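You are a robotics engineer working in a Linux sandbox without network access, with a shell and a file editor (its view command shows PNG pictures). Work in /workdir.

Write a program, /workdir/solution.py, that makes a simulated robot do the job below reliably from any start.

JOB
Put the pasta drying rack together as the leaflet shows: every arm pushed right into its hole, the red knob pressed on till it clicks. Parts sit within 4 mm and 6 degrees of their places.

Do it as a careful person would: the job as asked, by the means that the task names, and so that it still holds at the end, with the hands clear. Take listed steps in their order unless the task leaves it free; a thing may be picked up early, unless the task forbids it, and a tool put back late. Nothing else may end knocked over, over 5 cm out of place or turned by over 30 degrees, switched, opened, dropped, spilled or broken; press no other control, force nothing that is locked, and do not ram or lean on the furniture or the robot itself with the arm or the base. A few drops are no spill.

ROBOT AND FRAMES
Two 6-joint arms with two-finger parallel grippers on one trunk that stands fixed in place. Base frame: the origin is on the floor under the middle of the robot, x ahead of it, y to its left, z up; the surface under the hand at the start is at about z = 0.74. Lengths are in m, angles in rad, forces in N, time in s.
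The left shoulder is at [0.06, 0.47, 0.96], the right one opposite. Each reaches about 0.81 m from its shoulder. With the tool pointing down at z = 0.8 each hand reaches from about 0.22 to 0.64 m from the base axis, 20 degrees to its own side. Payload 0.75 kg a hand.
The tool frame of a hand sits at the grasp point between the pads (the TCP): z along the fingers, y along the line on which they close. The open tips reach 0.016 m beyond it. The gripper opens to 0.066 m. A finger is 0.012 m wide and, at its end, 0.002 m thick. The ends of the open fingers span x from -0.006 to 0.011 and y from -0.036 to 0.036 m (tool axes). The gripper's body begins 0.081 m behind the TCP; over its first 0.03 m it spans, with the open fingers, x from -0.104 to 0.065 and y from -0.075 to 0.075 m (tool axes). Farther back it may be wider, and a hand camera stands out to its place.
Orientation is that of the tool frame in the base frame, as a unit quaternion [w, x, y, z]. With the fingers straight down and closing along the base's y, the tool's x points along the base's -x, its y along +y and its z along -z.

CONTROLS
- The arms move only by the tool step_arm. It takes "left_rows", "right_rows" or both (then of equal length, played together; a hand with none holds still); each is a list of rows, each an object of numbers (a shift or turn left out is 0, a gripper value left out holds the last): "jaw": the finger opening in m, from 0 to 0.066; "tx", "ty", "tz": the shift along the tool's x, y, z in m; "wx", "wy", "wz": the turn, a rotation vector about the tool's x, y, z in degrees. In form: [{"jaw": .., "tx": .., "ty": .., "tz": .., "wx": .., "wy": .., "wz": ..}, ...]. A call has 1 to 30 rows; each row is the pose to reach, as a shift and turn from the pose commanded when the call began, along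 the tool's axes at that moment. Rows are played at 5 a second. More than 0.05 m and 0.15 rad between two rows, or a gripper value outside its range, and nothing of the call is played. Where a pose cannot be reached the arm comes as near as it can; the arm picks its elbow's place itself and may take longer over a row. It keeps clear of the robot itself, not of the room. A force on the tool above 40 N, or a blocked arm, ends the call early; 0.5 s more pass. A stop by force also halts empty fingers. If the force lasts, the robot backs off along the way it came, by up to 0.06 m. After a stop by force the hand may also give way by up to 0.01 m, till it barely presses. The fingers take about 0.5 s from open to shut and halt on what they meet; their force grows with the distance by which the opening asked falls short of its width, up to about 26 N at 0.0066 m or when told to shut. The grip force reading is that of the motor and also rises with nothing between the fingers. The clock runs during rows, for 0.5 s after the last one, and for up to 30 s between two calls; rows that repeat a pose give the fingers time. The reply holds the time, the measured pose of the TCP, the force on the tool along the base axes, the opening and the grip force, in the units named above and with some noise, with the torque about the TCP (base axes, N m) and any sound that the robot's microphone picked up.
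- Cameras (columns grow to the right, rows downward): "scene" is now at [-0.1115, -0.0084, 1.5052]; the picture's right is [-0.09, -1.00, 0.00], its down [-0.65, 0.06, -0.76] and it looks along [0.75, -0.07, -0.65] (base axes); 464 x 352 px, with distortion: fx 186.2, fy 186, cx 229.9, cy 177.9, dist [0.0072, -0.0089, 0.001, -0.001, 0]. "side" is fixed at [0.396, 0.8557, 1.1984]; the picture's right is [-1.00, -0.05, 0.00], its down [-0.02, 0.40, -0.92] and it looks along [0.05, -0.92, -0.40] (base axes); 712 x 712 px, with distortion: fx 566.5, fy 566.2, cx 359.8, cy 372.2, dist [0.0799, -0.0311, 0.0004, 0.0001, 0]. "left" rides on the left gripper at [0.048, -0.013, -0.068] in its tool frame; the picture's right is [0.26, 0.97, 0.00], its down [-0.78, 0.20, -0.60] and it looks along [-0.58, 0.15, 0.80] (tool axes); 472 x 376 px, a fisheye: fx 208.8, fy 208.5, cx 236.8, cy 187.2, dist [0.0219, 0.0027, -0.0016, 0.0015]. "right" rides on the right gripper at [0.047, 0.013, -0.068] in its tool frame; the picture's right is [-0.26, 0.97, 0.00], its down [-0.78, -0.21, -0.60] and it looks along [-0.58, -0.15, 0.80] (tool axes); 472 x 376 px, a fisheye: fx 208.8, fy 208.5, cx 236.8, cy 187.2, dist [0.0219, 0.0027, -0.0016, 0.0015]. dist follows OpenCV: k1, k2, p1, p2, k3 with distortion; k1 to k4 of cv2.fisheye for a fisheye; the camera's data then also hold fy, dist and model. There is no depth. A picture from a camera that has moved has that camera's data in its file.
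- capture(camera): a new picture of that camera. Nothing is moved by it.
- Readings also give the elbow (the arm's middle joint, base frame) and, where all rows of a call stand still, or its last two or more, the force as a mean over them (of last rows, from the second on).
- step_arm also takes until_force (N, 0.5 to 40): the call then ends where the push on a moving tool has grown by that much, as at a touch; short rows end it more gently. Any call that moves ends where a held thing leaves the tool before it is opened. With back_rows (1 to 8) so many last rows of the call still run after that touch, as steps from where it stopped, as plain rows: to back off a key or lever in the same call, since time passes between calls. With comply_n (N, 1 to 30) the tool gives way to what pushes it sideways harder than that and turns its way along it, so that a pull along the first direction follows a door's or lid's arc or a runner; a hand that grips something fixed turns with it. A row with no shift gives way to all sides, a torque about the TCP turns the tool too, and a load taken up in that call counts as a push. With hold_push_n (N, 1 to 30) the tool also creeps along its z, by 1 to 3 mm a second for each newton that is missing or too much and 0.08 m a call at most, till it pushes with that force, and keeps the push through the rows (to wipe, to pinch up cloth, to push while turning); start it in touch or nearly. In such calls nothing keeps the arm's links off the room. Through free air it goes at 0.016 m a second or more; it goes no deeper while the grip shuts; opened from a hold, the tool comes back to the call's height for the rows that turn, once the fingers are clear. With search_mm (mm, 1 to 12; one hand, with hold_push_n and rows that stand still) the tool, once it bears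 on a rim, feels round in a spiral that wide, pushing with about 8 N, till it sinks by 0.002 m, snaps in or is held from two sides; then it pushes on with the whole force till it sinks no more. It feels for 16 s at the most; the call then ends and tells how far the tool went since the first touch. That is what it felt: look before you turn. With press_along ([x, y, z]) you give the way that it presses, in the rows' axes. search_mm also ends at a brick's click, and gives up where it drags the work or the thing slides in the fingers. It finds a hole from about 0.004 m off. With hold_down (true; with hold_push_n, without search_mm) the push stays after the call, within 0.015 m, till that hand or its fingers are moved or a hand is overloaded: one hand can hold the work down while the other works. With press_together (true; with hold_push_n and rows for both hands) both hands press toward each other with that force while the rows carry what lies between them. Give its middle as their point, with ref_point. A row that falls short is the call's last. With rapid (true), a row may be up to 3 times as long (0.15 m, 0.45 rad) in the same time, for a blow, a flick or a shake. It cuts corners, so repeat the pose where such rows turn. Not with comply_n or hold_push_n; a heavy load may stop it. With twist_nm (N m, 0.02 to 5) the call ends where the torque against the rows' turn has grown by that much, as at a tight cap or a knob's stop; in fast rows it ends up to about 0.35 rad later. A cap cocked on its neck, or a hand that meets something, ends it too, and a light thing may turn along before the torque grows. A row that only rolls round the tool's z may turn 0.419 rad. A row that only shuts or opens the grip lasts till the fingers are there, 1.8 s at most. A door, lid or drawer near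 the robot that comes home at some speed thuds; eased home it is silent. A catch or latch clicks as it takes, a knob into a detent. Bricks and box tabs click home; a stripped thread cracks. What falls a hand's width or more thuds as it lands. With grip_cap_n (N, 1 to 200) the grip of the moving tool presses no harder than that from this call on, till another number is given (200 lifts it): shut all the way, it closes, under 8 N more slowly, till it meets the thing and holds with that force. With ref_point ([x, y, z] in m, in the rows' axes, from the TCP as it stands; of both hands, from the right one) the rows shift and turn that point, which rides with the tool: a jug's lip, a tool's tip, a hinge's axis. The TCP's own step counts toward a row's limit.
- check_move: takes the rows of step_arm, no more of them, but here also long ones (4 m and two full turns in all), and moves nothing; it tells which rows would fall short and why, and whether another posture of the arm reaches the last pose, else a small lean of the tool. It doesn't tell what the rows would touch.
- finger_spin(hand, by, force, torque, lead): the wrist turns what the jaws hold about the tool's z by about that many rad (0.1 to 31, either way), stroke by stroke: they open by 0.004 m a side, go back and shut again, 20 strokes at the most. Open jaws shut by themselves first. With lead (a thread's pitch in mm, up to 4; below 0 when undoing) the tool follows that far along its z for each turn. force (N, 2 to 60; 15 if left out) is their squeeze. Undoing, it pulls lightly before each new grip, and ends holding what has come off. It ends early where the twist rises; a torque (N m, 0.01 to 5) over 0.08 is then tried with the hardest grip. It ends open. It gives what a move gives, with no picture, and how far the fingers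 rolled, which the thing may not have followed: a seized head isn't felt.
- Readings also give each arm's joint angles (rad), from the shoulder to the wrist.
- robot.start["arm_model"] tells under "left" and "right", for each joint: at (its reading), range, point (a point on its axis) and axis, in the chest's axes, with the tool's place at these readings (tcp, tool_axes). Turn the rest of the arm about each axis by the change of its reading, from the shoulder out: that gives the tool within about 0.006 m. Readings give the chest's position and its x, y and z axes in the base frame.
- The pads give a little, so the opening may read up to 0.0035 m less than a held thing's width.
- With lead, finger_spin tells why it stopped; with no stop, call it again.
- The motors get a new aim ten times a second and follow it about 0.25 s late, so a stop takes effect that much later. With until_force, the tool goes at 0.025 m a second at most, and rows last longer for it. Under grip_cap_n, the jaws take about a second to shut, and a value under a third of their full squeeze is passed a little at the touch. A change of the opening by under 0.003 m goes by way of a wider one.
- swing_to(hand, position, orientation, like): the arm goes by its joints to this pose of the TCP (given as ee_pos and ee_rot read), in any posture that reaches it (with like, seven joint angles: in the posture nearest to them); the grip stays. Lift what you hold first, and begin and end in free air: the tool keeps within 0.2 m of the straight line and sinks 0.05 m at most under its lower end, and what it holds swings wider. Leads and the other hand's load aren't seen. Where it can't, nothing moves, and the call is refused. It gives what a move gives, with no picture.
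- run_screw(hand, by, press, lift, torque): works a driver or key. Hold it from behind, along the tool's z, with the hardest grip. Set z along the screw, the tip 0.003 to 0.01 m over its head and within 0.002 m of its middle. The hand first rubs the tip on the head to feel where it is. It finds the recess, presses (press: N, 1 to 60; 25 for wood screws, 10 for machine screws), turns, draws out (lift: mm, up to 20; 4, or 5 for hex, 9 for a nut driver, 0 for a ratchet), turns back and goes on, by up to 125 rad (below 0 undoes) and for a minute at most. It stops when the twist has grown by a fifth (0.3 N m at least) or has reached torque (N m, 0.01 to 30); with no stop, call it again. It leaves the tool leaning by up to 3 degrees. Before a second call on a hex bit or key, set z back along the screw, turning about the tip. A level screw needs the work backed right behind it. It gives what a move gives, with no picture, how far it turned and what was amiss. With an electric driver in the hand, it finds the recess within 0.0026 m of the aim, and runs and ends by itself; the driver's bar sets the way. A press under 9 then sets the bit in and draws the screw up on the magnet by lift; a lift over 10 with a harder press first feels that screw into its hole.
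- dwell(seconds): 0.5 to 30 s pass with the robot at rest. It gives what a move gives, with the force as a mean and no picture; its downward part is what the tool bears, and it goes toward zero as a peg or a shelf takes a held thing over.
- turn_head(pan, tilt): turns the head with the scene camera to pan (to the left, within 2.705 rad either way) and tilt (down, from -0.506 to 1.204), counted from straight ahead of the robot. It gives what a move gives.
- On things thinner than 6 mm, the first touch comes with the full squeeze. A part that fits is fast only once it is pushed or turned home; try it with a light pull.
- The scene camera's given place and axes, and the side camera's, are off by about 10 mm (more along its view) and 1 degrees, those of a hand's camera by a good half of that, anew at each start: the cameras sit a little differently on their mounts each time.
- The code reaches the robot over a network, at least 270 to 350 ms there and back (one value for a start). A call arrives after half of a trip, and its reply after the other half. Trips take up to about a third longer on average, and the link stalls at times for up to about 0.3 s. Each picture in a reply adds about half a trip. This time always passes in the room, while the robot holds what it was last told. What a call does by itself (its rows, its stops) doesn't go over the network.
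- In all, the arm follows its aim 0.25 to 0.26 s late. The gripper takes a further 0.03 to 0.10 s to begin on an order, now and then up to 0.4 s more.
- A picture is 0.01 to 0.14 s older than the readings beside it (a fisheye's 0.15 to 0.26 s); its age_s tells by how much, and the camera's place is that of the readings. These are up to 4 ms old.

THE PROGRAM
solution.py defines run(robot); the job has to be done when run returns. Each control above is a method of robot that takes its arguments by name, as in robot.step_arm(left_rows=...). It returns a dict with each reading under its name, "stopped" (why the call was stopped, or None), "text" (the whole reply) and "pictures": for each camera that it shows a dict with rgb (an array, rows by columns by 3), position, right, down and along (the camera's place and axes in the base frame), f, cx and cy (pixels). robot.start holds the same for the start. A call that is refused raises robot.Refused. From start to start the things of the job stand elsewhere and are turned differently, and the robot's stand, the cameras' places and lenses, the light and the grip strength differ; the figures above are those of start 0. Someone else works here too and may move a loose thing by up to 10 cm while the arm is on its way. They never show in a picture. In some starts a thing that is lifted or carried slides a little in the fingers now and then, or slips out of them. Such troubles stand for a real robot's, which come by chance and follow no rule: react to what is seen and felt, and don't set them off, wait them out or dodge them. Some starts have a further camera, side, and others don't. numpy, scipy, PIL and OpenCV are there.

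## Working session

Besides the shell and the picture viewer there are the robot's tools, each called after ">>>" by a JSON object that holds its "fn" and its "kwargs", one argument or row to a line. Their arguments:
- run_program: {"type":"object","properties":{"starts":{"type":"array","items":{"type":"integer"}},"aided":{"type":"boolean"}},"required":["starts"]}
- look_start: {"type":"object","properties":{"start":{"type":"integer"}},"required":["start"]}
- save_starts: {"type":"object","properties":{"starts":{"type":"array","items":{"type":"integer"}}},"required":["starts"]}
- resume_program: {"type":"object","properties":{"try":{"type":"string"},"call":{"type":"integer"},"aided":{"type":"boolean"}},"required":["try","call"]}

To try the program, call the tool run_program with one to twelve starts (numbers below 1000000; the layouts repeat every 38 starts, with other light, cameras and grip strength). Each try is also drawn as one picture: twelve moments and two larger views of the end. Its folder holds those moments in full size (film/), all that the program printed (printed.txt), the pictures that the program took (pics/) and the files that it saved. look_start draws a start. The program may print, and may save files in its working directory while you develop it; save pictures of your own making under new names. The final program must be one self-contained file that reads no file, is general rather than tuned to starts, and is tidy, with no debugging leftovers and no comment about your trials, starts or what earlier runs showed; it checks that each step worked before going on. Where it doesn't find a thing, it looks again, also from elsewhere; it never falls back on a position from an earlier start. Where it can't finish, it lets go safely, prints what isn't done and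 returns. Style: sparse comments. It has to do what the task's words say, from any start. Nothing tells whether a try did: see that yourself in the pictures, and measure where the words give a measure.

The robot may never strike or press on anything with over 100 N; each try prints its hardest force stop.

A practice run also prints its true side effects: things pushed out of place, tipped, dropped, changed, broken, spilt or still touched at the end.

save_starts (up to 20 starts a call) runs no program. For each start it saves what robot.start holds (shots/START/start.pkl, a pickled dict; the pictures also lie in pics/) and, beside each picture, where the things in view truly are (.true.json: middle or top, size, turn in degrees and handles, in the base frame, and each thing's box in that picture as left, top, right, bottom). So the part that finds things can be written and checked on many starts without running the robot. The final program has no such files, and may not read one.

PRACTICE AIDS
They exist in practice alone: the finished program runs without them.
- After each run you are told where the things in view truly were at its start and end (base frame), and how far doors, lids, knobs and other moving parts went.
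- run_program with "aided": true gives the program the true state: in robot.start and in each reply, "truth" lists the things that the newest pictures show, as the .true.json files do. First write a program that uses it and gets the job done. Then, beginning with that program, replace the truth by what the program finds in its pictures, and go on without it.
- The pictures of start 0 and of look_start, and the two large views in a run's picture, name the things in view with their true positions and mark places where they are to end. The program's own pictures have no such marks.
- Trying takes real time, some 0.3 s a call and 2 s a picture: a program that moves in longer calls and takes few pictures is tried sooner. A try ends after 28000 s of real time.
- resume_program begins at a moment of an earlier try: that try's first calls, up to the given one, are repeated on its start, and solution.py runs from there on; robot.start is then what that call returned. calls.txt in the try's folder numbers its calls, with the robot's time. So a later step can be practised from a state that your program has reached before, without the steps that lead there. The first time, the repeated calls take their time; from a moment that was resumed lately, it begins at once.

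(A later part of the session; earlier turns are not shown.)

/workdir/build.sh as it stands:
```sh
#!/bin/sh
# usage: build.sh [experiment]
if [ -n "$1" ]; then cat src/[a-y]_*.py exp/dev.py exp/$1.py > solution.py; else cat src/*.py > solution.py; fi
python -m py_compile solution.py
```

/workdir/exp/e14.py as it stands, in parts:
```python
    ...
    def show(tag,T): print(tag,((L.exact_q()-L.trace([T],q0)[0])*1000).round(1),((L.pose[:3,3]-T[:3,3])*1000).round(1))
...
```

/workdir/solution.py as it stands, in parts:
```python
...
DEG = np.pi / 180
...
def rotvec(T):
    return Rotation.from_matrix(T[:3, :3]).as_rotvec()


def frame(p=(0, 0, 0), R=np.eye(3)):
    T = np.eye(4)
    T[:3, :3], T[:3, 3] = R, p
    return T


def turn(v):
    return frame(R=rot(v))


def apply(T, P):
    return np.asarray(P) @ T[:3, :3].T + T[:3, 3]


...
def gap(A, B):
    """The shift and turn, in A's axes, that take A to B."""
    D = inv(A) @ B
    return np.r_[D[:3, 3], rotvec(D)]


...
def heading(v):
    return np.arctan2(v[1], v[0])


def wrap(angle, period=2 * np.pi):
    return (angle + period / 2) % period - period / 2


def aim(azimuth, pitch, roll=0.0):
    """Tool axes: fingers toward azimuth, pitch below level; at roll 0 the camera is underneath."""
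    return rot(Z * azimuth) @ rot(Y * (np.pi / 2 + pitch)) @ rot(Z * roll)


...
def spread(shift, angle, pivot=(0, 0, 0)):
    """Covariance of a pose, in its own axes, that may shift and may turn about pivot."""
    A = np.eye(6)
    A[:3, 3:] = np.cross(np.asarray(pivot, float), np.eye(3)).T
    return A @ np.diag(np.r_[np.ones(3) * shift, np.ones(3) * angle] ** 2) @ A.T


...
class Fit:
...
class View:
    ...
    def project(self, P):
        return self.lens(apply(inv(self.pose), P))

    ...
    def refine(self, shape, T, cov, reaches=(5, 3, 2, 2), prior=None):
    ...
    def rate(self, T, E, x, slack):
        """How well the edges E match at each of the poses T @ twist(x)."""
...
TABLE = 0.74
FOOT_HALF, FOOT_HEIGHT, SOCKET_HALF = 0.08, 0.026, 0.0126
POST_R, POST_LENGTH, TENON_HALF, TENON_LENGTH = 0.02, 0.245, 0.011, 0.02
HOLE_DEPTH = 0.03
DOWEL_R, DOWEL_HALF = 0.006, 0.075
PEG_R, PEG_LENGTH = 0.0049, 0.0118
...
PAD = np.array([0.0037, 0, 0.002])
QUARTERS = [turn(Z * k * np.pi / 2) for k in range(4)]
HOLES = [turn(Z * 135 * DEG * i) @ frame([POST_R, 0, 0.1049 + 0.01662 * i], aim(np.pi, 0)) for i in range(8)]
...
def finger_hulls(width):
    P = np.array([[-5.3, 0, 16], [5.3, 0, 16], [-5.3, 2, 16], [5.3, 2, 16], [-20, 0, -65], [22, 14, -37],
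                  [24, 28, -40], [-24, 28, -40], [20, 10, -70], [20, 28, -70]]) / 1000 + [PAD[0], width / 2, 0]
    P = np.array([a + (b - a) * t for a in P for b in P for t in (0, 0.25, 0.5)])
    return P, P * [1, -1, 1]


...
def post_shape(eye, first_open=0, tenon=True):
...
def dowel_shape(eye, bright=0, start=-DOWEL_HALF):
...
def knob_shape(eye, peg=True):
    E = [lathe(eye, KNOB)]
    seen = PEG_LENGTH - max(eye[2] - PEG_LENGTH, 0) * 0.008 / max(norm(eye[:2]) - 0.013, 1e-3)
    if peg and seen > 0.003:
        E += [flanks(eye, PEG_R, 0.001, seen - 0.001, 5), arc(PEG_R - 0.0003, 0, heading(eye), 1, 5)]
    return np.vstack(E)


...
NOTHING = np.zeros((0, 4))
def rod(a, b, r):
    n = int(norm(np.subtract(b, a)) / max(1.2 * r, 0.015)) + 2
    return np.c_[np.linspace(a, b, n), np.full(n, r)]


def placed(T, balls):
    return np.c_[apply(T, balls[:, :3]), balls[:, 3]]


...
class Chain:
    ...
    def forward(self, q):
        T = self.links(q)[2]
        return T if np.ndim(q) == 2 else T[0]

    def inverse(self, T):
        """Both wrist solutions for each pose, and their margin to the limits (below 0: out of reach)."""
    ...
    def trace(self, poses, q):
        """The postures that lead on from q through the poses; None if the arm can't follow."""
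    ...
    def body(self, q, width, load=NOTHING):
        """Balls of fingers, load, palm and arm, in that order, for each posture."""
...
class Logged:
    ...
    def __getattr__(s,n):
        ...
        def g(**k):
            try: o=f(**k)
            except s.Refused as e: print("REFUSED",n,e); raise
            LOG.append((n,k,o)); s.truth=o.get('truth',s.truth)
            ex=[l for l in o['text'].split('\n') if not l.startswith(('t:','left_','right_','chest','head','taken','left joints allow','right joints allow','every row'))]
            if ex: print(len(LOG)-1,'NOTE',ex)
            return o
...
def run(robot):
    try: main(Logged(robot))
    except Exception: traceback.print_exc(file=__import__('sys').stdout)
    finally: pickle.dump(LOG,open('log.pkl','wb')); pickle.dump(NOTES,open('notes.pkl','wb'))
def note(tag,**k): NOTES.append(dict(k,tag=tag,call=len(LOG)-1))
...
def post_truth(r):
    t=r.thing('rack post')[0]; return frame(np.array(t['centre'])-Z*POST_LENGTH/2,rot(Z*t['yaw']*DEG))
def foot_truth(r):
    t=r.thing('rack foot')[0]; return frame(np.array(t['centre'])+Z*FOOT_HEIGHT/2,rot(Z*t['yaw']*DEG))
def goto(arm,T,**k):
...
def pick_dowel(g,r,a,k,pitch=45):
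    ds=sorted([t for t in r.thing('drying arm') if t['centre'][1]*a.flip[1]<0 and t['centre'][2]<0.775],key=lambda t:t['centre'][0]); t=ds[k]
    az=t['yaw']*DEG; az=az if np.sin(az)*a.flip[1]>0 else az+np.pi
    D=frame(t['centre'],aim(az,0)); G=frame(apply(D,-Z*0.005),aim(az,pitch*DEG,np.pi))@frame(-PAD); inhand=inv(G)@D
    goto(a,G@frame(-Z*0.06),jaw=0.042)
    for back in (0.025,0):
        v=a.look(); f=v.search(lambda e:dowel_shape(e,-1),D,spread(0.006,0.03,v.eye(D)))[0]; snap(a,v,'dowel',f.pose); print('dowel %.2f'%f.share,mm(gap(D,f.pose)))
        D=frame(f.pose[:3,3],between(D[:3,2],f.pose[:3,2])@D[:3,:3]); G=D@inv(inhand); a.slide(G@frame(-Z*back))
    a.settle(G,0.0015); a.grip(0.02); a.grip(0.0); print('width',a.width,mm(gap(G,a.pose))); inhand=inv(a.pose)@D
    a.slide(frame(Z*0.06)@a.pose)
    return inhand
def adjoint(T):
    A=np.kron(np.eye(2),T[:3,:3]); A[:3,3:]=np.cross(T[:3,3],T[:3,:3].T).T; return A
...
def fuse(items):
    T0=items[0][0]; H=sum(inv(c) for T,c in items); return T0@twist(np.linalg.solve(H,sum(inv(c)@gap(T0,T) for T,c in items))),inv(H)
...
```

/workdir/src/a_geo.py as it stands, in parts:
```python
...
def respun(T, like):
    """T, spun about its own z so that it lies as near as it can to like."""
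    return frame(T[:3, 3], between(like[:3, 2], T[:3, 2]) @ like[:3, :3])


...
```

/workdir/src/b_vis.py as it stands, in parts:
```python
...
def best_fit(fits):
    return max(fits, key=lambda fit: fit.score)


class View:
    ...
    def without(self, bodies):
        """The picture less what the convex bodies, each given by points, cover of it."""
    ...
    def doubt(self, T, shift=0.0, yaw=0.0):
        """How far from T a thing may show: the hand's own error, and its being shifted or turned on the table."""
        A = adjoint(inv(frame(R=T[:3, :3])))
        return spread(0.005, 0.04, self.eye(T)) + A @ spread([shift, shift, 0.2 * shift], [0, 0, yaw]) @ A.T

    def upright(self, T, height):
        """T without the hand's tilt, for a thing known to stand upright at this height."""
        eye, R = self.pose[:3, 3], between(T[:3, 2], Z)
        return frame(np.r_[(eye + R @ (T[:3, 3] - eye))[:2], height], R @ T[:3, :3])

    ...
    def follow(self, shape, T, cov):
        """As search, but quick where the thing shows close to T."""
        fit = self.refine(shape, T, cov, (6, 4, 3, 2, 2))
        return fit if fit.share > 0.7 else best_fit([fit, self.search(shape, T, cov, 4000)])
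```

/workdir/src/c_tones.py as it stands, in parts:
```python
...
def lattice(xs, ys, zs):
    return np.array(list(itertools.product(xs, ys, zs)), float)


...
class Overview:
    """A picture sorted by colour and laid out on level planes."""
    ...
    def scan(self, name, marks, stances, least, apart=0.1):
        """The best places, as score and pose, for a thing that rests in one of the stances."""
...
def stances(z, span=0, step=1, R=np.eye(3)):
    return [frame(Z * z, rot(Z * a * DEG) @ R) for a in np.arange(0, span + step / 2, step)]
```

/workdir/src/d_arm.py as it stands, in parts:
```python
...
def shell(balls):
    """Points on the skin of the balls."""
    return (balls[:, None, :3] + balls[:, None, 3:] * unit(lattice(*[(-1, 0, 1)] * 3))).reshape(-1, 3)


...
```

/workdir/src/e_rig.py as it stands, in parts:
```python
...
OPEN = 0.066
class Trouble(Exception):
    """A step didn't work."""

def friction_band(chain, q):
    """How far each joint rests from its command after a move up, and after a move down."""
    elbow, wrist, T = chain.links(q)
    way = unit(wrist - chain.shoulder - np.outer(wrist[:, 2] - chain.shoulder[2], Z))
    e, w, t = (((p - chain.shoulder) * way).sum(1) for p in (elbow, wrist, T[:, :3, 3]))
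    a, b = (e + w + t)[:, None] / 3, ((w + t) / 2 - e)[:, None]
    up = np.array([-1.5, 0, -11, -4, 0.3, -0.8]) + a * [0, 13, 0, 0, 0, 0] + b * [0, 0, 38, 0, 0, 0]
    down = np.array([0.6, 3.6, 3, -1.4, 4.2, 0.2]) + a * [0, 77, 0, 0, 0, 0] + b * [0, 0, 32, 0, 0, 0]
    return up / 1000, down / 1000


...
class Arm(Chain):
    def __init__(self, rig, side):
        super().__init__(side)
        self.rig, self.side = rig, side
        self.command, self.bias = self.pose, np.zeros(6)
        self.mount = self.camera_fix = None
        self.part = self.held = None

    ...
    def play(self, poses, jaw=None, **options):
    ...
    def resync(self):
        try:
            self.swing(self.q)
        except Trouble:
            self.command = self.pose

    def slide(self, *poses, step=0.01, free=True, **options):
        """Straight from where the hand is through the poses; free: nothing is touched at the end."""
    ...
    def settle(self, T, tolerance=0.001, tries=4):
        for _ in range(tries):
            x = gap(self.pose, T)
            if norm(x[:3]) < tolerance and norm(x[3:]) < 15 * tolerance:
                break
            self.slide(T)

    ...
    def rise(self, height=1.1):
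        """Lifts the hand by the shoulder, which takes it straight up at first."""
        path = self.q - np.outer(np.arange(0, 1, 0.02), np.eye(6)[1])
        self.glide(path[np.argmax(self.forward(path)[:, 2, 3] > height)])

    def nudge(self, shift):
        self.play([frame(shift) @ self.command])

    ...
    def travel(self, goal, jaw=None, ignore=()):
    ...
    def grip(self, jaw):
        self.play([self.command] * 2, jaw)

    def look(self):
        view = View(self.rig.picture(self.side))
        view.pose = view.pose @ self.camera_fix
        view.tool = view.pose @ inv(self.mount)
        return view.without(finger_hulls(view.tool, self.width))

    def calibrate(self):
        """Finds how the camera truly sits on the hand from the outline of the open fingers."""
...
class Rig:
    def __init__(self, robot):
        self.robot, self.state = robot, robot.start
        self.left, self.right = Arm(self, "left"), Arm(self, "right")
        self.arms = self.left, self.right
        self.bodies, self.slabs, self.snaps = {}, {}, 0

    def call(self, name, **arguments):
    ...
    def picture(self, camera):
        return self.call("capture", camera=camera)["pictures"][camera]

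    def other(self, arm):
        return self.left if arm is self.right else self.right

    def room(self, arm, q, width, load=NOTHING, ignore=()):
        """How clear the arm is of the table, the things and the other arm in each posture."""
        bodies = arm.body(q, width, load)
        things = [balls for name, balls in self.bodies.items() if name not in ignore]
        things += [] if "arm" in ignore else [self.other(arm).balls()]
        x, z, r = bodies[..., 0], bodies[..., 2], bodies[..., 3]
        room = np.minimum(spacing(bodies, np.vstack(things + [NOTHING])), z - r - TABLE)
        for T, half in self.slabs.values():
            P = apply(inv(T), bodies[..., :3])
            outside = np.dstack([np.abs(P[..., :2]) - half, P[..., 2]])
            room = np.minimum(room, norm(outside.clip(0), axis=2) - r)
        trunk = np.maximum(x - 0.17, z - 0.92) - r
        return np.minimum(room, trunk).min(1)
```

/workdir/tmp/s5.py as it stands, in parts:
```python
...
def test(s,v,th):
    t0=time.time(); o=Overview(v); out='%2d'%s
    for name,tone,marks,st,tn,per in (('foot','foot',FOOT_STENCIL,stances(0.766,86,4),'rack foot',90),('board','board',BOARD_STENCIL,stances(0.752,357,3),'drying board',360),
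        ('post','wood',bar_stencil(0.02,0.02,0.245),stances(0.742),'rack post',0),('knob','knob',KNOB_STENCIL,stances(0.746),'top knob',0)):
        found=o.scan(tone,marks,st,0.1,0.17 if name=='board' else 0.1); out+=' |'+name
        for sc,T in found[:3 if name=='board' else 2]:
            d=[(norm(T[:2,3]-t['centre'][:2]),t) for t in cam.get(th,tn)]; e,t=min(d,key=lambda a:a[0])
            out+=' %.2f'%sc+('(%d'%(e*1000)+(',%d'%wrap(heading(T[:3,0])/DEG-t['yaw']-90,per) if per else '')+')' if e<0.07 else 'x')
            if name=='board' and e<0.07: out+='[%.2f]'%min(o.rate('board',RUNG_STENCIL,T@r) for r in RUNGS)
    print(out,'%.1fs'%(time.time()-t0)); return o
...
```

```bash
cd /workdir; cat > src/f_joint.py <<'EOF'
# ---------------------------------------------------------------- fitting one part into another

@dataclass(eq=False)
class Part:
    name: str
    shape: object
    sunk_shape: object
    balls: np.ndarray
    width: float
    jaw: float
    tip: np.ndarray  # the end that goes in first, with z pointing the way in
    depth: float
    slant: float  # how far askew it may enter


DOWN = turn(X * np.pi)
POST = Part("post", post_shape, lambda eye: post_shape(eye, tenon=False), rod(Z * 0.02, Z * 0.228, 0.021),
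            2 * POST_R, OPEN, DOWN, TENON_LENGTH, 1.8 * DEG)
DOWEL = Part("arm", dowel_shape, lambda eye: dowel_shape(eye, sunk=0.032), rod(-Z * 0.069, Z * 0.069, 0.0065),
             2 * DOWEL_R, 0.042, frame(Z * DOWEL_HALF), HOLE_DEPTH, 1.4 * DEG)
KNOB = Part("knob", knob_shape, lambda eye: knob_shape(eye, peg=False), np.array([[0, 0, 0.027, 0.0185], [0, 0, 0.005, 0.007]]),
            0.035, OPEN, DOWN, PEG_LENGTH, 2.5 * DEG)
DITHER = np.array([[0, 0], [0, 0], [1, 0], [-1, 0], [0, 1], [0, -1]]) * 0.0015


def locate(view, shape, T, cov, what, wide=False):
    fit = view.search(shape, T, cov) if wide else view.follow(shape, T, cov)
    if fit.share < 0.45:
        raise Unseen(f"the {what} wasn't seen where it should be")
    return fit


def felt(arm):
    """Looks how the held part sits in the fingers, where it may have slid or swung."""
    view, A = arm.look(), adjoint(inv(arm.held))
    guess = view.tool @ arm.held
    fit = locate(view, arm.part.shape, guess, A @ spread([0.004, 0.001, 0.004], [0.02, 0.1, 0.02]) @ A.T, "held " + arm.part.name)
    arm.held = inv(view.tool) @ (fit.pose if arm.part is POST else respun(fit.pose, guess))
    return view, fit


class Joint:
    """A held part on its way into a hole of the site, with the other hand looking on from the side."""

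    def __init__(self, arm, watcher, shape, site, seen, hole):
        self.arm, self.watcher, self.part = arm, watcher, arm.part
        self.shape, self.seen, self.hole = shape, seen, hole
        self.target, self.tip = site @ hole, arm.held @ arm.part.tip

    def offset(self):
        """The tip's pose in the hole's frame, by the arm's readings."""
        return inv(self.target) @ self.arm.pose @ self.tip

    def compare(self, view, site, part):
        tip = part.pose @ self.part.tip
        offset = inv(site.pose @ self.hole) @ tip
        A, B, ray = adjoint(inv(tip) @ site.pose), adjoint(inv(self.part.tip)), np.r_[view.eye(tip), 0, 0, 0]
        cov = A @ inv(site.info) @ A.T + B @ inv(part.info) @ B.T + np.outer(ray, ray) * 0.012 ** 2
        return offset if self.part is POST else respun(offset, np.eye(4)), cov + spread(0.0003, 0.004)

    def covering(self, T):
        return [shell(placed(T, self.part.balls))] + list(finger_hulls(T @ inv(self.arm.held), self.arm.width))

    def side_view(self, shape, shift, wide=False):
        view = self.watcher.look()
        guess = self.seen @ self.hole @ self.offset() @ inv(self.part.tip)
        cover, pivot = self.covering(guess), self.part.tip[:3, 3]
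        site = locate(view.without(cover), self.shape, self.seen, spread(0.003, 0.02), "hole")
        part = locate(view.without(cover[1:]), shape, guess, spread(shift, 8 * shift, pivot), self.part.name, wide)
        return view, site, part

    def own_view(self, view, part, offset):
        guess = part.pose @ self.part.tip @ inv(offset) @ inv(self.hole)
        cov = spread(0.004, 0.04, self.hole[:3, 3])
        try:
            return [self.compare(view, locate(view.without(self.covering(part.pose)[:1]), self.shape, guess, cov, "hole"), part)]
        except Unseen:
            return []

    def measure(self, wide=False):
        before = self.arm.held
        own = felt(self.arm) if wide or self.part is not POST else None
        self.tip = self.arm.held @ inv(before) @ self.tip
        view, site, part = self.side_view(self.part.shape, 0.009 if wide else 0.003, wide)
        self.seen, estimates = site.pose, [self.compare(view, site, part)]
        if self.part is not POST:
            estimates += self.own_view(*own, estimates[0][0])
        self.tip = inv(self.arm.pose) @ self.target @ fuse(estimates)

    def progress(self):
        """How deep the tip is in, and how far the hole has given way."""
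        view, site, part = self.side_view(self.part.sunk_shape, 0.003)
        offset = self.compare(view, site, part)[0]
        give = (inv(self.seen @ self.hole) @ site.pose @ self.hole)[2, 3]
        return (offset[2, 3] if norm(offset[:2, 3]) < 0.006 else 0), give

    def stand_off(self, distance):
        self.arm.slide(self.target @ frame(-Z * distance) @ inv(self.tip))

    def creep(self, aside, advance):
        self.arm.nudge(self.target[:3, :3] @ np.r_[0.8 * (aside - self.offset()[:2, 3]), advance])

    def push(self, distance):
        n = int(abs(distance) / 0.004) + 1
        self.arm.play([frame(self.target[:3, 2] * distance * (k + 1) / n) @ self.arm.command for k in range(n)])

    def align(self):
        for k in range(5):
            self.stand_off(0.013)
            self.measure()
            x = gap(frame(-Z * 0.013), self.offset())
            if norm(x[:3]) < 0.005 and norm(x[3:]) < self.part.slant * (1 + k / 4):
                return
        raise Trouble(f"the {self.part.name} wouldn't line up")

    def enter(self):
        """Gets the tip a little way into the hole."""
        self.measure(wide=True)
        for aside in DITHER:
            self.align()
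            for k in range(7):
                x = self.offset()[:3, 3]
                if x[2] > -0.005 and norm(x[:2] - aside) < 0.0007:
                    break
                self.creep(aside, np.clip(0.6 * (-0.003 - x[2]), -0.003, 0.004))
            for _ in range(3):
                self.creep(aside, 0.004)
            depth, give = self.progress()
            if 0.0025 < depth <= 0.006:
                self.push(0.005)
                depth, give = self.progress()
            if depth > 0.006:
                return depth
        self.stand_off(0.03)
        raise Trouble(f"the {self.part.name} wouldn't go in")

    def drive(self, depth):
        """Pushes on until the part bottoms, or the rack gives way instead."""
        self.push(self.part.depth - depth + 0.003)
        for _ in range(4):
            before, (depth, give) = depth, self.progress()
            if depth > self.part.depth - 0.0015 and (give > 0.0015 or self.part is POST) or give > 0.012 or depth < before + 0.0005:
                break
            self.push(0.004)
        return depth, give


EOF
cat > src/g_job.py <<'EOF'
# ---------------------------------------------------------------- the job

BOARD_TOP, FOOT_TOP = TABLE + BOARD_HEIGHT, TABLE + FOOT_HEIGHT
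SEAT = frame(-Z * TENON_LENGTH)
FACING = {"left": 112.5 * DEG, "right": -112.5 * DEG}


@dataclass
class Spot:
    """Where a part seems to be, with the free height under the place to grip it."""
    name: str
    pose: np.ndarray
    under: float


def grasps(part, spot):
    """Ways to take the part, as cost, the part's pose, and the tool's pose in the part's frame."""
    standing = spot.pose[2, 2] > 0.9
    if part is DOWEL:
        ends, height, roll, angles = (np.eye(4), DOWN), -0.005, np.pi, (45, 55, 65)
    else:
        height = 0.028 if part is KNOB else 0.2 if standing else 0.15
        ends, roll, angles = (np.eye(4),), 0, (145, 135, 125, 155, 115) if standing else (125, 115, 135, 105)
    for end, (rank, angle) in itertools.product(ends, enumerate(angles)):
        T = spot.pose @ end
        for way in np.arange(24) * 15 * DEG if standing else [heading(-T[2])]:
            G = frame(Z * height) @ turn(Z * way) @ turn(Y * angle * DEG) @ turn(Z * roll)
            across, _, along = np.abs((T @ G)[2, :3])
            short = max(0.014 - (spot.under - 0.0005 - 0.005 * across) / max(along, 0.3), 0.005 * (part is KNOB))
            yield 0.1 * rank, T, G @ frame(-PAD - Z * min(short, 0.012))


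def entry(part, H, G):
    return [H @ frame(Z * d) @ inv(part.tip) @ G for d in (-0.035, 0, part.depth + 0.012)]


def vantage(target, azimuth, elevation, distance):
    """The tool's pose that shows target just clear of the fingertips."""
    R = aim(azimuth, elevation + 19 * DEG)
    return frame(target - distance * aim(azimuth, elevation)[:, 2], R) @ frame([-0.048, 0, 0.068])


class Job(Rig):
    def __init__(self, robot):
        super().__init__(robot)
        self.skew, self.foot, self.rack, self.count = np.zeros(3), None, None, 0
        self.spots, self.empty = {}, []

    def holder(self):
        return next((arm for arm in self.arms if arm.part), None)

    def park(self):
        for arm in sorted(self.arms, key=lambda arm: -arm.pose[2, 3]):
            T = frame(np.array([0.33, -0.44, 1.13]) * arm.flip, aim(0, 55 * DEG))
            if norm(gap(arm.pose, T)[:3]) > 0.03:
                arm.travel(arm.inverse(T)[0][0, 0])

    def prepare(self):
        for arm in self.arms:
            arm.rise()
        self.park()
        self.call("turn_head", pan=0, tilt=0.85)
        for arm in self.arms:
            arm.grip(OPEN)
            if not arm.calibrate():
                raise Trouble(f"the {arm.side} camera doesn't show its fingers")

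    # -------------------------------------------------------- looking

    def survey(self):
        """Finds where everything is, roughly, from the head camera."""
        self.park()
        view = View(self.picture("scene"))
        view.pose = frame(self.skew) @ view.pose
        scene = Overview(view)
        feet = scene.scan("foot", FOOT_STENCIL, stances(FOOT_TOP, 87, 3), 0.4)
        if not feet:
            raise Unseen("the foot wasn't found")
        self.foot = feet[0][1]
        boards = [T for _, T in scene.scan("board", BOARD_STENCIL, stances(BOARD_TOP, 357, 3), 0.75, 0.17)[:2]]
        rungs = [B @ T for B in boards for T in RUNGS if scene.rate("board", RUNG_STENCIL, B @ T) > 0.25]
        knobs = scene.scan("knob", KNOB_STENCIL, stances(TABLE + 0.006), 0.35)
        posts = [] if self.rack is not None else scene.scan("wood", POST_STENCIL, stances(TABLE + 0.003), 0.45)
        self.spots = {DOWEL: [Spot(f"arm {k}", T, 0.018) for k, T in enumerate(rungs)],
                      KNOB: [Spot(f"knob {k}", T, 0.028) for k, (_, T) in enumerate(knobs)],
                      POST: [Spot(f"post {k}", T, 0.2) for k, (_, T) in enumerate(posts)]}
        self.slabs = [(self.foot, (FOOT_HALF, FOOT_HALF))] + [(T, (0.155, 0.095)) for T in boards]
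        self.bodies = {}
        for part, spots in self.spots.items():
            spots[:] = [] if self.holder() and self.holder().part is part and part is not DOWEL else spots
            spots.sort(key=lambda spot: sum(norm(spot.pose[:3, 3] - p) < 0.025 for p in self.empty))
            self.bodies.update({spot.name: placed(spot.pose, part.balls) for spot in spots[:8 if part is DOWEL else 1]})
        if self.rack is not None:
            shift = np.r_[self.foot[:2, 3] - self.rack[:2, 3], 0]
            self.note_rack(frame(shift) @ self.rack if norm(shift) > 0.02 else self.rack)

    def note_rack(self, T):
        self.rack = T
        arms = [placed(H, rod(Z * 0.005, -Z * 0.117, 0.007)) for H in HOLES[:self.count]]
        self.bodies["rack"] = placed(T, np.vstack([POST.balls] + arms))

    def rack_shape(self, eye):
        return rack_shape(eye, self.count)

    def see_rack(self, arm, yaw=0.06):
        view = arm.look()
        fit = locate(view, self.rack_shape, self.rack, view.doubt(self.rack, 0.008, yaw), "rack", True)
        self.note_rack(view.upright(fit.pose, FOOT_TOP - TENON_LENGTH))
        return fit.pose

    def recognise(self, view, part, spot):
        T = spot.pose
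        if part is POST:
            T = locate(view, plain_post_shape, T, view.doubt(T, 0.02), "post", True).pose
            cov = spread(0.003, [0.02, 0.02, 0.15], Z * 0.2)
            fit = best_fit(view.refine(post_shape, T @ turn(Z * a), cov) for a in np.arange(30) * 12 * DEG)
            return locate(view, post_shape, fit.pose, cov, "post").pose
        shape = (lambda eye: dowel_shape(eye, -1)) if part is DOWEL else part.shape
        return respun(locate(view, shape, T, view.doubt(T, 0.012, 0.05), part.name, True).pose, T)

    def watch(self, arm, target, azimuth, elevation, distance, keep_off=NOTHING):
        """Takes the camera as near to the wanted view of target as it can get with room to spare."""
        changes = lattice(np.arange(-60, 61, 10) * DEG, np.arange(0, 41, 10) * DEG, (0, 0.02, 0.04))
        poses = [[vantage(target, azimuth + a, elevation + e, distance + d)] for a, e, d in changes]
        q, ease = (np.concatenate(x) for x in zip(arm.ease(poses, 0), arm.ease(poses, 1)))
        q, cost = q[ease > 0.04, 0], (np.tile(np.abs(changes) @ [1, 1.2, 8], 2) - ease)[ease > 0.04]
        self.bodies["other hand"] = keep_off
        try:
            room = self.room(arm, q, OPEN, ignore=("other arm",)) if len(q) else np.zeros(0)
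            if not (room > 0.012).any():
                raise Trouble(f"the {arm.side} hand has nowhere to look from")
            cost += 60 * (0.03 - room).clip(0) + 100 * (room <= 0.012) + 0.04 * np.abs(q - arm.q).sum(1)
        finally:
            del self.bodies["other hand"]
        arm.travel(q[cost.argmin()], OPEN)

    # -------------------------------------------------------- taking and leaving

    def entries(self, arm, part, G, holes):
        """For each way into a hole: its cost, and the postures along it."""
        q, ease = arm.ease([entry(part, H, G) for _, H in holes])
        return np.array([c for c, _ in holes]) - 3 * ease + 0.15 * np.abs(q[:, 1, 3]) + 100 * (ease < 0.04), q

    def plan(self, arm, part, spot, holes):
        """The best grasp that the arm can reach and also bring to a hole: cost, part's pose, grasp, posture before it."""
        options = list(grasps(part, spot))
        q, ease = arm.ease([[T @ G @ frame(-Z * 0.04), T @ G, frame(Z * 0.07) @ T @ G] for _, T, G in options])
        best = (100,)
        for k in np.flatnonzero(ease > 0.04):
            cost, T, G = options[k]
            cost += self.entries(arm, part, G, holes)[0].min() - 3 * ease[k] + 0.15 * abs(q[k, 1, 3])
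            if cost < best[0]:
                room = self.room(arm, q[k], part.jaw, ignore=(spot.name, "other arm")).min()
                cost += 60 * max(0.004 - room, 0) + 100 * (room < -0.012)
                best = min(best, (cost, T, G, q[k, 0]), key=lambda option: option[0])
        return best

    def close_on(self, arm, part, shape, T, G):
        """Homes in on the part from a little way off, and grips it."""
        for back in (0.015, 0):
            view = arm.look()
            pose = locate(view, shape, T, view.doubt(T, 0.002), part.name, back > 0).pose
            T = pose if part is POST else respun(pose, T)
            arm.slide(T @ G @ frame(-Z * back))
        arm.settle(T @ G, 0.0015, 3)
        held = inv(arm.pose) @ T
        arm.grip(part.width + 0.007)
        arm.grip(0)
        if not -0.006 < arm.width - part.width < 0.002:
            self.let_go(arm, part)
            raise Trouble(f"the fingers missed the {part.name}")
        return frame(-Y * apply(held, G[:3, 3] * Z)[1]) @ held

    def fetch(self, arm, part, spot, holes):
        cost, T, G, q = self.plan(arm, part, spot, holes)
        above = [arm.trace([T @ G @ frame(-Z * 0.07), frame(Z * up) @ T @ G @ frame(-Z * back)], q)
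                 for up, back in ((0.05, 0.1), (0.02, 0.1), (0.02, 0.07))]
        arm.travel(next((path[-1] for path in above if path is not None), q), part.jaw)
        try:
            spot = Spot(spot.name, self.recognise(arm.look(), part, spot), spot.under)
        except Unseen:
            self.empty.append(spot.pose[:3, 3])
            raise
        self.bodies[spot.name] = placed(spot.pose, part.balls)
        best = self.plan(arm, part, spot, holes)
        if best[0] > 50:
            raise Trouble(f"the {part.name} is out of reach")
        _, T, G, q = best
        arm.travel(q)
        arm.held = self.close_on(arm, part, (lambda eye: dowel_shape(eye, -1)) if part is DOWEL else part.shape, T, G)
        arm.part = part
        del self.bodies[spot.name]
        arm.slide(frame(Z * 0.07) @ arm.pose)

    def fetch_any(self, part, holes):
        if not self.spots[part]:
            raise Unseen(f"the {part.name} wasn't found")
        spot = self.spots[part][0]
        cost, arm = min(((self.plan(arm, part, spot, holes)[0], arm) for arm in self.arms), key=lambda option: option[0])
        if cost > 50:
            self.empty.append(spot.pose[:3, 3])
            raise Trouble(f"the {part.name} is out of reach")
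        self.fetch(arm, part, spot, holes)
        return arm

    def let_go(self, arm, part):
        arm.slide(arm.pose, free=False)
        arm.part = None
        arm.grip(min(part.width + 0.007, OPEN))
        arm.grip(part.jaw)
        arm.slide(arm.pose @ frame(-Z * 0.05))

    # -------------------------------------------------------- the steps

    def bring(self, arm, holes, see, side, elevation, distance):
        """Sets up the other hand to watch, then carries the held part to the hole."""
        watcher, part = self.other(arm), arm.part
        seen = site = None
        for _ in range(4):
            options = holes()
            cost, q = self.entries(arm, part, inv(arm.held), options)
            k = cost.argmin()
            if cost[k] > 50:
                raise Stuck(f"the {part.name} can't be brought to its hole like this")
            H = options[k][1]
            if seen is not None and norm(gap(H, before)[:3]) < 0.015 and norm(gap(H, before)[3:]) < 0.3:
                break
            before, hand = H, arm.forward(q[k, 0])
            target = apply(H, -Z * (0.04 if part is DOWEL else 0.0))
            self.watch(watcher, target, heading(hand[:3, 2]) + side * arm.flip[1] * -1, elevation, distance,
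                       np.vstack(arm.body(q[k], arm.width, arm.load)))
            site, seen = see(watcher)
        arm.travel(q[k, 0])
        return watcher, site, seen, inv(site) @ H

    def see_foot(self, arm):
        view = arm.look()
        fit = locate(view, foot_shape, self.foot, view.doubt(self.foot, 0.02, 0.07), "foot", True)
        foot = view.upright(fit.pose, FOOT_TOP)
        self.skew, self.foot = self.skew + foot[:3, 3] - self.foot[:3, 3], foot
        return foot, fit.pose

    def sockets(self):
        """The four ways the post fits the foot; those that face the first hole to a hand cost least."""
        return [(0.4 * min(abs(wrap(heading((self.foot @ Q)[:, 0]) - way)) for way in FACING.values()), self.foot @ Q @ DOWN)
                for Q in QUARTERS]

    def set_post(self):
        self.survey()
        arm = self.holder() or self.fetch_any(POST, self.sockets())
        watcher, site, seen, hole = self.bring(arm, self.sockets, self.see_foot, 100 * DEG, 35 * DEG, 0.165)
        joint = Joint(arm, watcher, foot_shape, site, seen, hole)
        joint.drive(joint.enter())
        self.let_go(arm, POST)
        self.note_rack(site @ hole @ DOWN @ SEAT)
        view, seat = watcher.look(), joint.seen @ hole @ DOWN @ SEAT
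        x = gap(seat, locate(view, self.rack_shape, seat, spread(0.005, 0.04), "post", True).pose)
        if abs(x[2]) > 0.004 or norm(x[:2]) > 0.007:
            self.rack = None
            raise Trouble("the post isn't down in the foot")

    def turn_rack(self, angle):
        """Turns the rack by the top of its post, by as much of the angle as one stroke allows."""
        options, tracks, centre = [], [], frame(self.rack[:3, 3])
        for share, (rank, pitch), way in itertools.product((1, 0.7, 0.5, 0.3), enumerate((50, 40, 60)), np.arange(24) * 15 * DEG):
            G, stroke = frame(Z * 0.232, aim(way, pitch * DEG)) @ frame(-PAD), angle * share + np.sign(angle) * 5 * DEG
            track = [self.rack @ turn(Z * a) @ G for a in np.linspace(0, stroke, 9)]
            tracks.append([frame(Z * 0.02) @ track[0] @ frame(-Z * 0.06)] + track + [track[-1] @ frame(-Z * 0.05)])
            options.append((2 * (1 - share) + 0.1 * rank, G, stroke))
        choices = []
        for arm in self.arms:
            q, ease = arm.ease(tracks)
            choices += [(options[k][0] - 2 * ease[k] + 0.1 * np.abs(q[k, :, 3]).max(), arm, q[k, 0], *options[k][1:])
                        for k in np.flatnonzero(ease > 0.1)]
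        if not choices:
            raise Trouble("the rack is out of reach")
        _, arm, q, G, stroke = min(choices, key=lambda choice: choice[0])
        arm.travel(q, OPEN)
        T = self.see_rack(arm)
        arm.slide(T @ G @ frame(-Z * 0.035))
        self.close_on(arm, POST, self.rack_shape, T, G)
        start, centre = arm.pose, frame(apply(arm.pose, PAD))
        try:
            arm.slide(*[centre @ turn(Z * a) @ inv(centre) @ start for a in np.linspace(0, stroke, 30)[1:]], free=False)
        finally:
            made = rotvec(arm.pose @ inv(start))[2]
            self.note_rack(self.rack @ turn(Z * np.sign(made) * max(abs(made) - 4 * DEG, 0)))
            self.let_go(arm, POST)
        self.see_rack(arm, 0.12)

    def needed_turn(self, arm, i):
        """How far to turn the rack so that the arm can work at hole i."""
        G = next(grasps(DOWEL, Spot("", frame(R=aim(0, 0)), 1)))[2]
        off = wrap(FACING[arm.side] - heading(-(self.rack @ HOLES[i])[:, 2]))
        angles = np.r_[0, off + np.arange(-40, 41, 5) * DEG]
        ease = arm.ease([entry(DOWEL, self.rack @ turn(Z * a) @ HOLES[i], G) for a in angles])[1]
        if abs(off) < 28 * DEG and ease[0] > 0.1:
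            return 0
        near = np.minimum(np.minimum(ease[1:-2], ease[2:-1]), ease[3:])
        return angles[2:-1][np.argmax(near - 0.25 * np.abs(angles[2:-1] - off))]

    def face(self, arm, i):
        for _ in range(6):
            angle = self.needed_turn(arm, i)
            if not angle:
                return
            self.turn_rack(angle)
            self.park()
        raise Trouble("the rack wouldn't turn")

    def fetch_dowel(self, i):
        options = []
        for arm in self.arms:
            angle = self.needed_turn(arm, i)
            holes = [(0, self.rack @ turn(Z * angle) @ HOLES[i])]
            for spot in self.spots[DOWEL]:
                tried = sum(norm(spot.pose[:3, 3] - p) < 0.025 for p in self.empty)
                options.append((self.plan(arm, DOWEL, spot, holes)[0] + abs(angle) + 3 * tried, arm, spot))
        cost, arm, spot = min(options, key=lambda option: option[0], default=(100, None, None))
        if cost > 50:
            raise Unseen("no arm was found within reach")
        self.face(arm, i)
        self.fetch(arm, DOWEL, spot, [(0, self.rack @ HOLES[i])])
        return arm

    def gauge(self, view, rack, i):
        """How deep arm i sits in its hole; None if it doesn't show."""
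        H, cov = rack @ HOLES[i], spread([0.001, 0.001, 0.002], 0.025, Z * 0.05)
        fit = best_fit(view.refine(DOWEL.sunk_shape, H @ frame(Z * (d - DOWEL_HALF)), cov) for d in np.arange(0.003, 0.034, 0.003))
        return (apply(inv(H) @ fit.pose, Z * DOWEL_HALF)[2], fit.pose) if fit.share > 0.45 else (None, None)

    def set_dowel(self, i):
        self.survey()
        arm = self.holder() or self.fetch_dowel(i)

        def see(watcher):
            seen = self.see_rack(watcher)
            return self.rack, seen

        watcher, site, seen, hole = self.bring(arm, lambda: [(0, self.rack @ HOLES[i])], see, 80 * DEG, 15 * DEG, 0.15)
        joint = Joint(arm, watcher, lambda eye: rack_shape(eye, i), site, seen, hole)
        depth, give = joint.drive(joint.enter())
        self.count = i + 1
        self.note_rack(self.rack)
        self.let_go(arm, DOWEL)
        for eye in (watcher, arm):
            view = eye.look()
            fit = locate(view, self.rack_shape, self.rack, view.doubt(self.rack, 0.005, 0.04), "rack", True)
            self.gauge(view, fit.pose, i)
            if eye is watcher:
                self.note_rack(view.upright(fit.pose, FOOT_TOP - TENON_LENGTH))

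    def crowns(self):
        return [(0, self.rack @ frame(Z * POST_LENGTH) @ turn(Z * a) @ DOWN) for a in np.arange(24) * 15 * DEG]

    def set_knob(self):
        self.survey()
        arm = self.holder() or self.fetch_any(KNOB, self.crowns())

        def see(watcher):
            seen = self.see_rack(watcher)
            return self.rack, seen

        watcher, site, seen, hole = self.bring(arm, self.crowns, see, 105 * DEG, 15 * DEG, 0.145)
        joint, snaps = Joint(arm, watcher, self.rack_shape, site, seen, hole), self.snaps
        joint.enter()
        for force in (4, 8, 14, 22):
            if self.snaps == snaps:
                self.call("step_arm", **{arm.side + "_rows": [{}] * 10}, hold_push_n=force, press_along=(-arm.command[2, :3]).tolist())
        arm.resync()
        self.let_go(arm, KNOB)
        if self.snaps == snaps:
            raise Trouble("the knob didn't click")

    # -------------------------------------------------------- carrying on after trouble

    def recover(self):
        for arm in self.arms:
            if arm.part and arm.width < arm.part.width - 0.007:
                arm.part = None
            try:
                if not arm.part:
                    arm.grip(max(arm.width, 0.042))
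                arm.slide(frame(Z * 0.03) @ arm.pose @ frame(-Z * 0.03))
            except Trouble:
                continue

    def attempt(self, step, *arguments):
        for left in range(5, -1, -1):
            try:
                return step(*arguments)
            except Trouble:
                if not left:
                    raise
                self.recover()

    def assemble(self):
        self.attempt(self.prepare)
        self.attempt(self.set_post)
        for i in range(8):
            self.attempt(self.set_dowel, i)
        self.attempt(self.set_knob)
        self.attempt(self.park)


EOF
cat > src/z_run.py <<'EOF'
def run(robot):
    Job(robot).assemble()
EOF
python - <<'EOF'
s=open('/workdir/src/e_rig.py').read()
s=s.replace('''def friction_band''','''class Unseen(Trouble):
    """A thing wasn't where it was looked for."""


class Stuck(Trouble):
    """The held part has to be put down and taken anew."""


def friction_band''',1)
s=s.replace('self.bodies, self.slabs, self.snaps = {}, {}, 0','self.bodies, self.slabs, self.snaps = {}, [], 0').replace('in self.slabs.values():','in self.slabs:').replace('if "arm" in ignore','if "other arm" in ignore')
open('/workdir/src/e_rig.py','w').write(s)
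EOF
cat > exp/dev.py <<'EOF'
import pickle,time,traceback,sys
np.set_printoptions(precision=4, suppress=True, linewidth=200)
LOG=[]; NOTES=[]; DEV=open('dev.txt','w'); T0=time.time(); ROB=[None]; JOB=[None]
def say(*a): print('%4d'%(len(LOG)-1),*a,file=DEV,flush=True)
class Logged:
    def __init__(s,r):
        s._r=r; s.start=r.start; s.Refused=r.Refused; LOG.append(('start',{},r.start)); s.truth=r.start.get('truth') or []; ROB[0]=s; s.known={}; s.watch()
    def watch(s):
        for n in ('rack foot','rack post','top knob'):
            for t in s.thing(n):
                c=np.array(t['centre'])
                if n in s.known and norm(c-s.known[n])>0.02 and c[2]<0.88 and (n!='top knob' or c[2]<.78): say('MOVED',n,s.known[n],c,t['tilt'])
                s.known[n]=c
    def __getattr__(s,n):
        f=getattr(s._r,n)
        def g(**k):
            try: o=f(**k)
            except s.Refused as e: say("REFUSED",n,e); raise
            LOG.append((n,k,o))
            if o.get('pictures') and 'truth' in o: s.truth=o['truth']; s.watch()
            ex=[l for l in o['text'].split('\n') if not l.startswith(('t:','left_','right_','chest','head','taken','left joints allow','right joints allow','every row'))]
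            if ex: say('NOTE',n,ex)
            return o
        return g
    def thing(s,n): return [t for t in s.truth if t['name']==n]
def mm(x): return (np.asarray(x)*np.repeat([1000,1/DEG],3)[:len(x)]).round(1)
def tr(n):
    return [(t['centre'],t['yaw'],t['tilt']) for t in ROB[0].thing(n) if n!='drying arm' or t['centre'][2]>.8]
def true_depths():
    r=ROB[0]; p=r.thing('rack post'); f=r.known.get('rack foot')
    if not p or f is None: return None
    c=np.array(p[0]['centre']); out={}
    for t in r.thing('drying arm'):
        d=np.array(t['centre'])
        if d[2]>.83:
            ax=c+(c-f)*[1,1,0]*(d[2]-c[2])/0.105; i=int(round((d[2]-0.8505)/0.01662)); out[i]=round(1000*(0.095-norm((d-ax)[:2])),1)
    return dict(sorted((k,float(v)) for k,v in out.items()))
def hook(cls,name,after=None,before=None):
    f=getattr(cls,name) if cls else globals()[name]
    def g(*a,**k):
        if before: before(*a,**k)
        o=f(*a,**k)
        if after: after(o,*a,**k)
        return o
    setattr(cls,name,g) if cls else globals().__setitem__(name,g)
_vi=View.__init__
def _init(s,*a,**k): _vi(s,*a,**k); s.call=len(LOG)-1
View.__init__=_init
def keep(view,shape,fit,tag): NOTES.append(dict(call=view.call,tag=tag,share=fit.share,T=fit.pose,cam=view.pose,uv=np.float32(view.project(apply(fit.pose,shape(view.eye(fit.pose))[:,:3])))))
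_loc=locate
def locate(view,shape,T,cov,what,wide=False):
    fit=view.search(shape,T,cov) if wide else view.follow(shape,T,cov)
    keep(view,shape,fit,what); NOTES[-1].update(prior=T,cov=cov,free=np.packbits(view.free>0.5))
    if wide or fit.share<0.6: say('   see',what,'%.2f'%fit.share,mm(gap(T,fit.pose)))
    class V:
        search=follow=staticmethod(lambda *a:fit)
    return _loc(V,shape,T,cov,what,wide)
hook(Joint,'compare',lambda o,s,v,a,b:say('     cmp %.2f %.2f'%(a.share,b.share),mm(gap(np.eye(4),o[0])),'sd',mm(np.sqrt(np.diag(o[1])))[:5],'read',mm(gap(np.eye(4),s.offset()))[:5]))
hook(Joint,'progress',lambda o,s:say('   progress',mm(np.array(o)),true_depths() if s.part is DOWEL else tr({POST:'rack post',KNOB:'top knob'}[s.part]),[t[2] for t in tr('rack post')]))
hook(Joint,'creep',lambda o,s,*a:say('      creep',mm(s.offset()[:3,3])))
hook(Job,'survey',lambda o,s:say('SURVEY t=%d real=%d'%(s.state['t'],time.time()-T0),'foot',s.foot[:2,3],tr('rack foot'),{p.name:len(v) for p,v in s.spots.items()},true_depths()))
hook(Job,'close_on',lambda o,s,arm,part,*a:say('  gripped',arm.side,part.name,arm.width,mm(gap(a[-1],inv(o)))))
hook(Job,'turn_rack',lambda o,s,a:say('  turned',s.rack[:2,3],'%.0f'%(heading(s.rack[:,0])/DEG),tr('rack post'),tr('rack foot')),lambda s,a:say('TURN %.0f'%(a/DEG),'%.0f'%(heading(s.rack[:,0])/DEG),tr('rack post')))
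def _g(o,s,view,rack,i):
    say('  gauge',i,None if o[0] is None else '%.1f'%(1000*o[0]),true_depths())
    if o[0] is not None: keep(view,DOWEL.sunk_shape,Fit(o[1],0,1,0),'gauge')
hook(Job,'gauge',_g)
hook(Job,'recover',None,lambda s:(say('TROUBLE',repr(sys.exc_info()[1]),[(f.name,f.lineno) for f in traceback.extract_tb(sys.exc_info()[2])][1:]),print(len(LOG)-1,sys.exc_info()[1])))
def _a(s,step,*a):
    JOB[0]=s; say('STEP',step.__name__,a)
    st={k:v for k,v in s.__dict__.items() if k in KEEP}; st['arms']=[{k:v for k,v in arm.__dict__.items() if k in('command','bias','mount','camera_fix')} for arm in s.arms]
    STATES[len(LOG)-1]=pickle.dumps((step.__name__,a,st))
STATES={}; KEEP=('skew','foot','rack','count','empty')
hook(Job,'attempt',None,_a)
def main(r): Job(r).assemble()
def run(robot):
    try: main(Logged(robot))
    except Exception: traceback.print_exc(file=sys.stdout,limit=-3)
    finally:
        say('END real=%d'%(time.time()-T0)); pickle.dump(LOG,open('log.pkl','wb')); pickle.dump(NOTES,open('notes.pkl','wb')); pickle.dump(STATES,open('states.pkl','wb'))
EOF
: > exp/full.py; ./build.sh full; python -m pyflakes solution.py 2>&1 | head; df -h /workdir | tail -1; du -sh runs
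```

```text
python3.13: No module named pyflakes
/dev/vda        252G  2.3G   79G   3% /
654M	runs
```

>>> {"fn": "run_program", "kwargs": {
  "starts": [30],
  "aided": true
}}

```text
start 30: the program ran to its end; ended at 300 s after 198 calls; force stops 0; side effects: rack arm1 is still touched; picture: runs/035_start30/film.png
truly, at the start (base frame, m): rack foot middle [0.433, 0.023, 0.753], turned -39.0 degrees; rack post middle [0.514, 0.197, 0.862], turned 94.0 degrees; drying arm middle [0.349, 0.33, 0.77], turned -90.0 degrees; drying arm middle [0.375, -0.248, 0.77], turned -97.0 degrees; drying arm middle [0.397, 0.33, 0.77], turned -90.0 degrees; drying arm middle [0.423, -0.253, 0.77], turned -97.0 degrees; drying arm middle [0.445, 0.33, 0.77], turned -90.0 degrees; drying arm middle [0.471, -0.259, 0.77], turned -97.0 degrees; drying arm middle [0.493, 0.33, 0.77], turned -90.0 degrees; drying arm middle [0.518, -0.264, 0.77], turned -97.0 degrees; top knob middle [0.623, -0.289, 0.773], turned 30.0 degrees; drying board middle [0.475, 0.33, 0.756], turned -90.0 degrees; drying board middle [0.498, -0.262, 0.754], turned -97.0 degrees
truly, at the end (base frame, m): rack foot middle [0.431, 0.023, 0.753], turned -73.0 degrees; rack post middle [0.429, 0.019, 0.868], turned 107.0 degrees; drying arm middle [0.426, 0.108, 0.87], turned 105.0 degrees; drying arm middle [0.375, -0.248, 0.77], turned -97.0 degrees; drying arm middle [0.397, 0.33, 0.77], turned -90.0 degrees; drying arm middle [0.423, -0.253, 0.77], turned -97.0 degrees; drying arm middle [0.445, 0.33, 0.77], turned -90.0 degrees; drying arm middle [0.471, -0.259, 0.77], turned -97.0 degrees; drying arm middle [0.493, 0.33, 0.77], turned -90.0 degrees; drying arm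 middle [0.518, -0.264, 0.77], turned -97.0 degrees; top knob middle [0.623, -0.289, 0.773], turned 30.0 degrees; drying board middle [0.475, 0.33, 0.756], turned -90.0 degrees; drying board middle [0.498, -0.262, 0.754], turned -97.0 degrees; pasta rack leaflet middle [0.846, 0.006, 0.873], turned -94.0 degrees
101 the arm wasn't seen where it should be
121 the arm wasn't seen where it should be
138 the arm wasn't seen where it should be
158 the arm wasn't seen where it should be
178 the arm wasn't seen where it should be
Traceback (most recent call last):
  File "solution.py", line 961, in side_view
    part = locate(view.without(cover[1:]), shape, guess, spread(shift, 8 * shift, pivot), self.part.name, wide)
  File "solution.py", line 1501, in locate
    return _loc(V,shape,T,cov,what,wide)
  File "solution.py", line 921, in locate
    raise Unseen(f"the {what} wasn't seen where it should be")
<run_path>.Unseen: the arm wasn't seen where it should be
```

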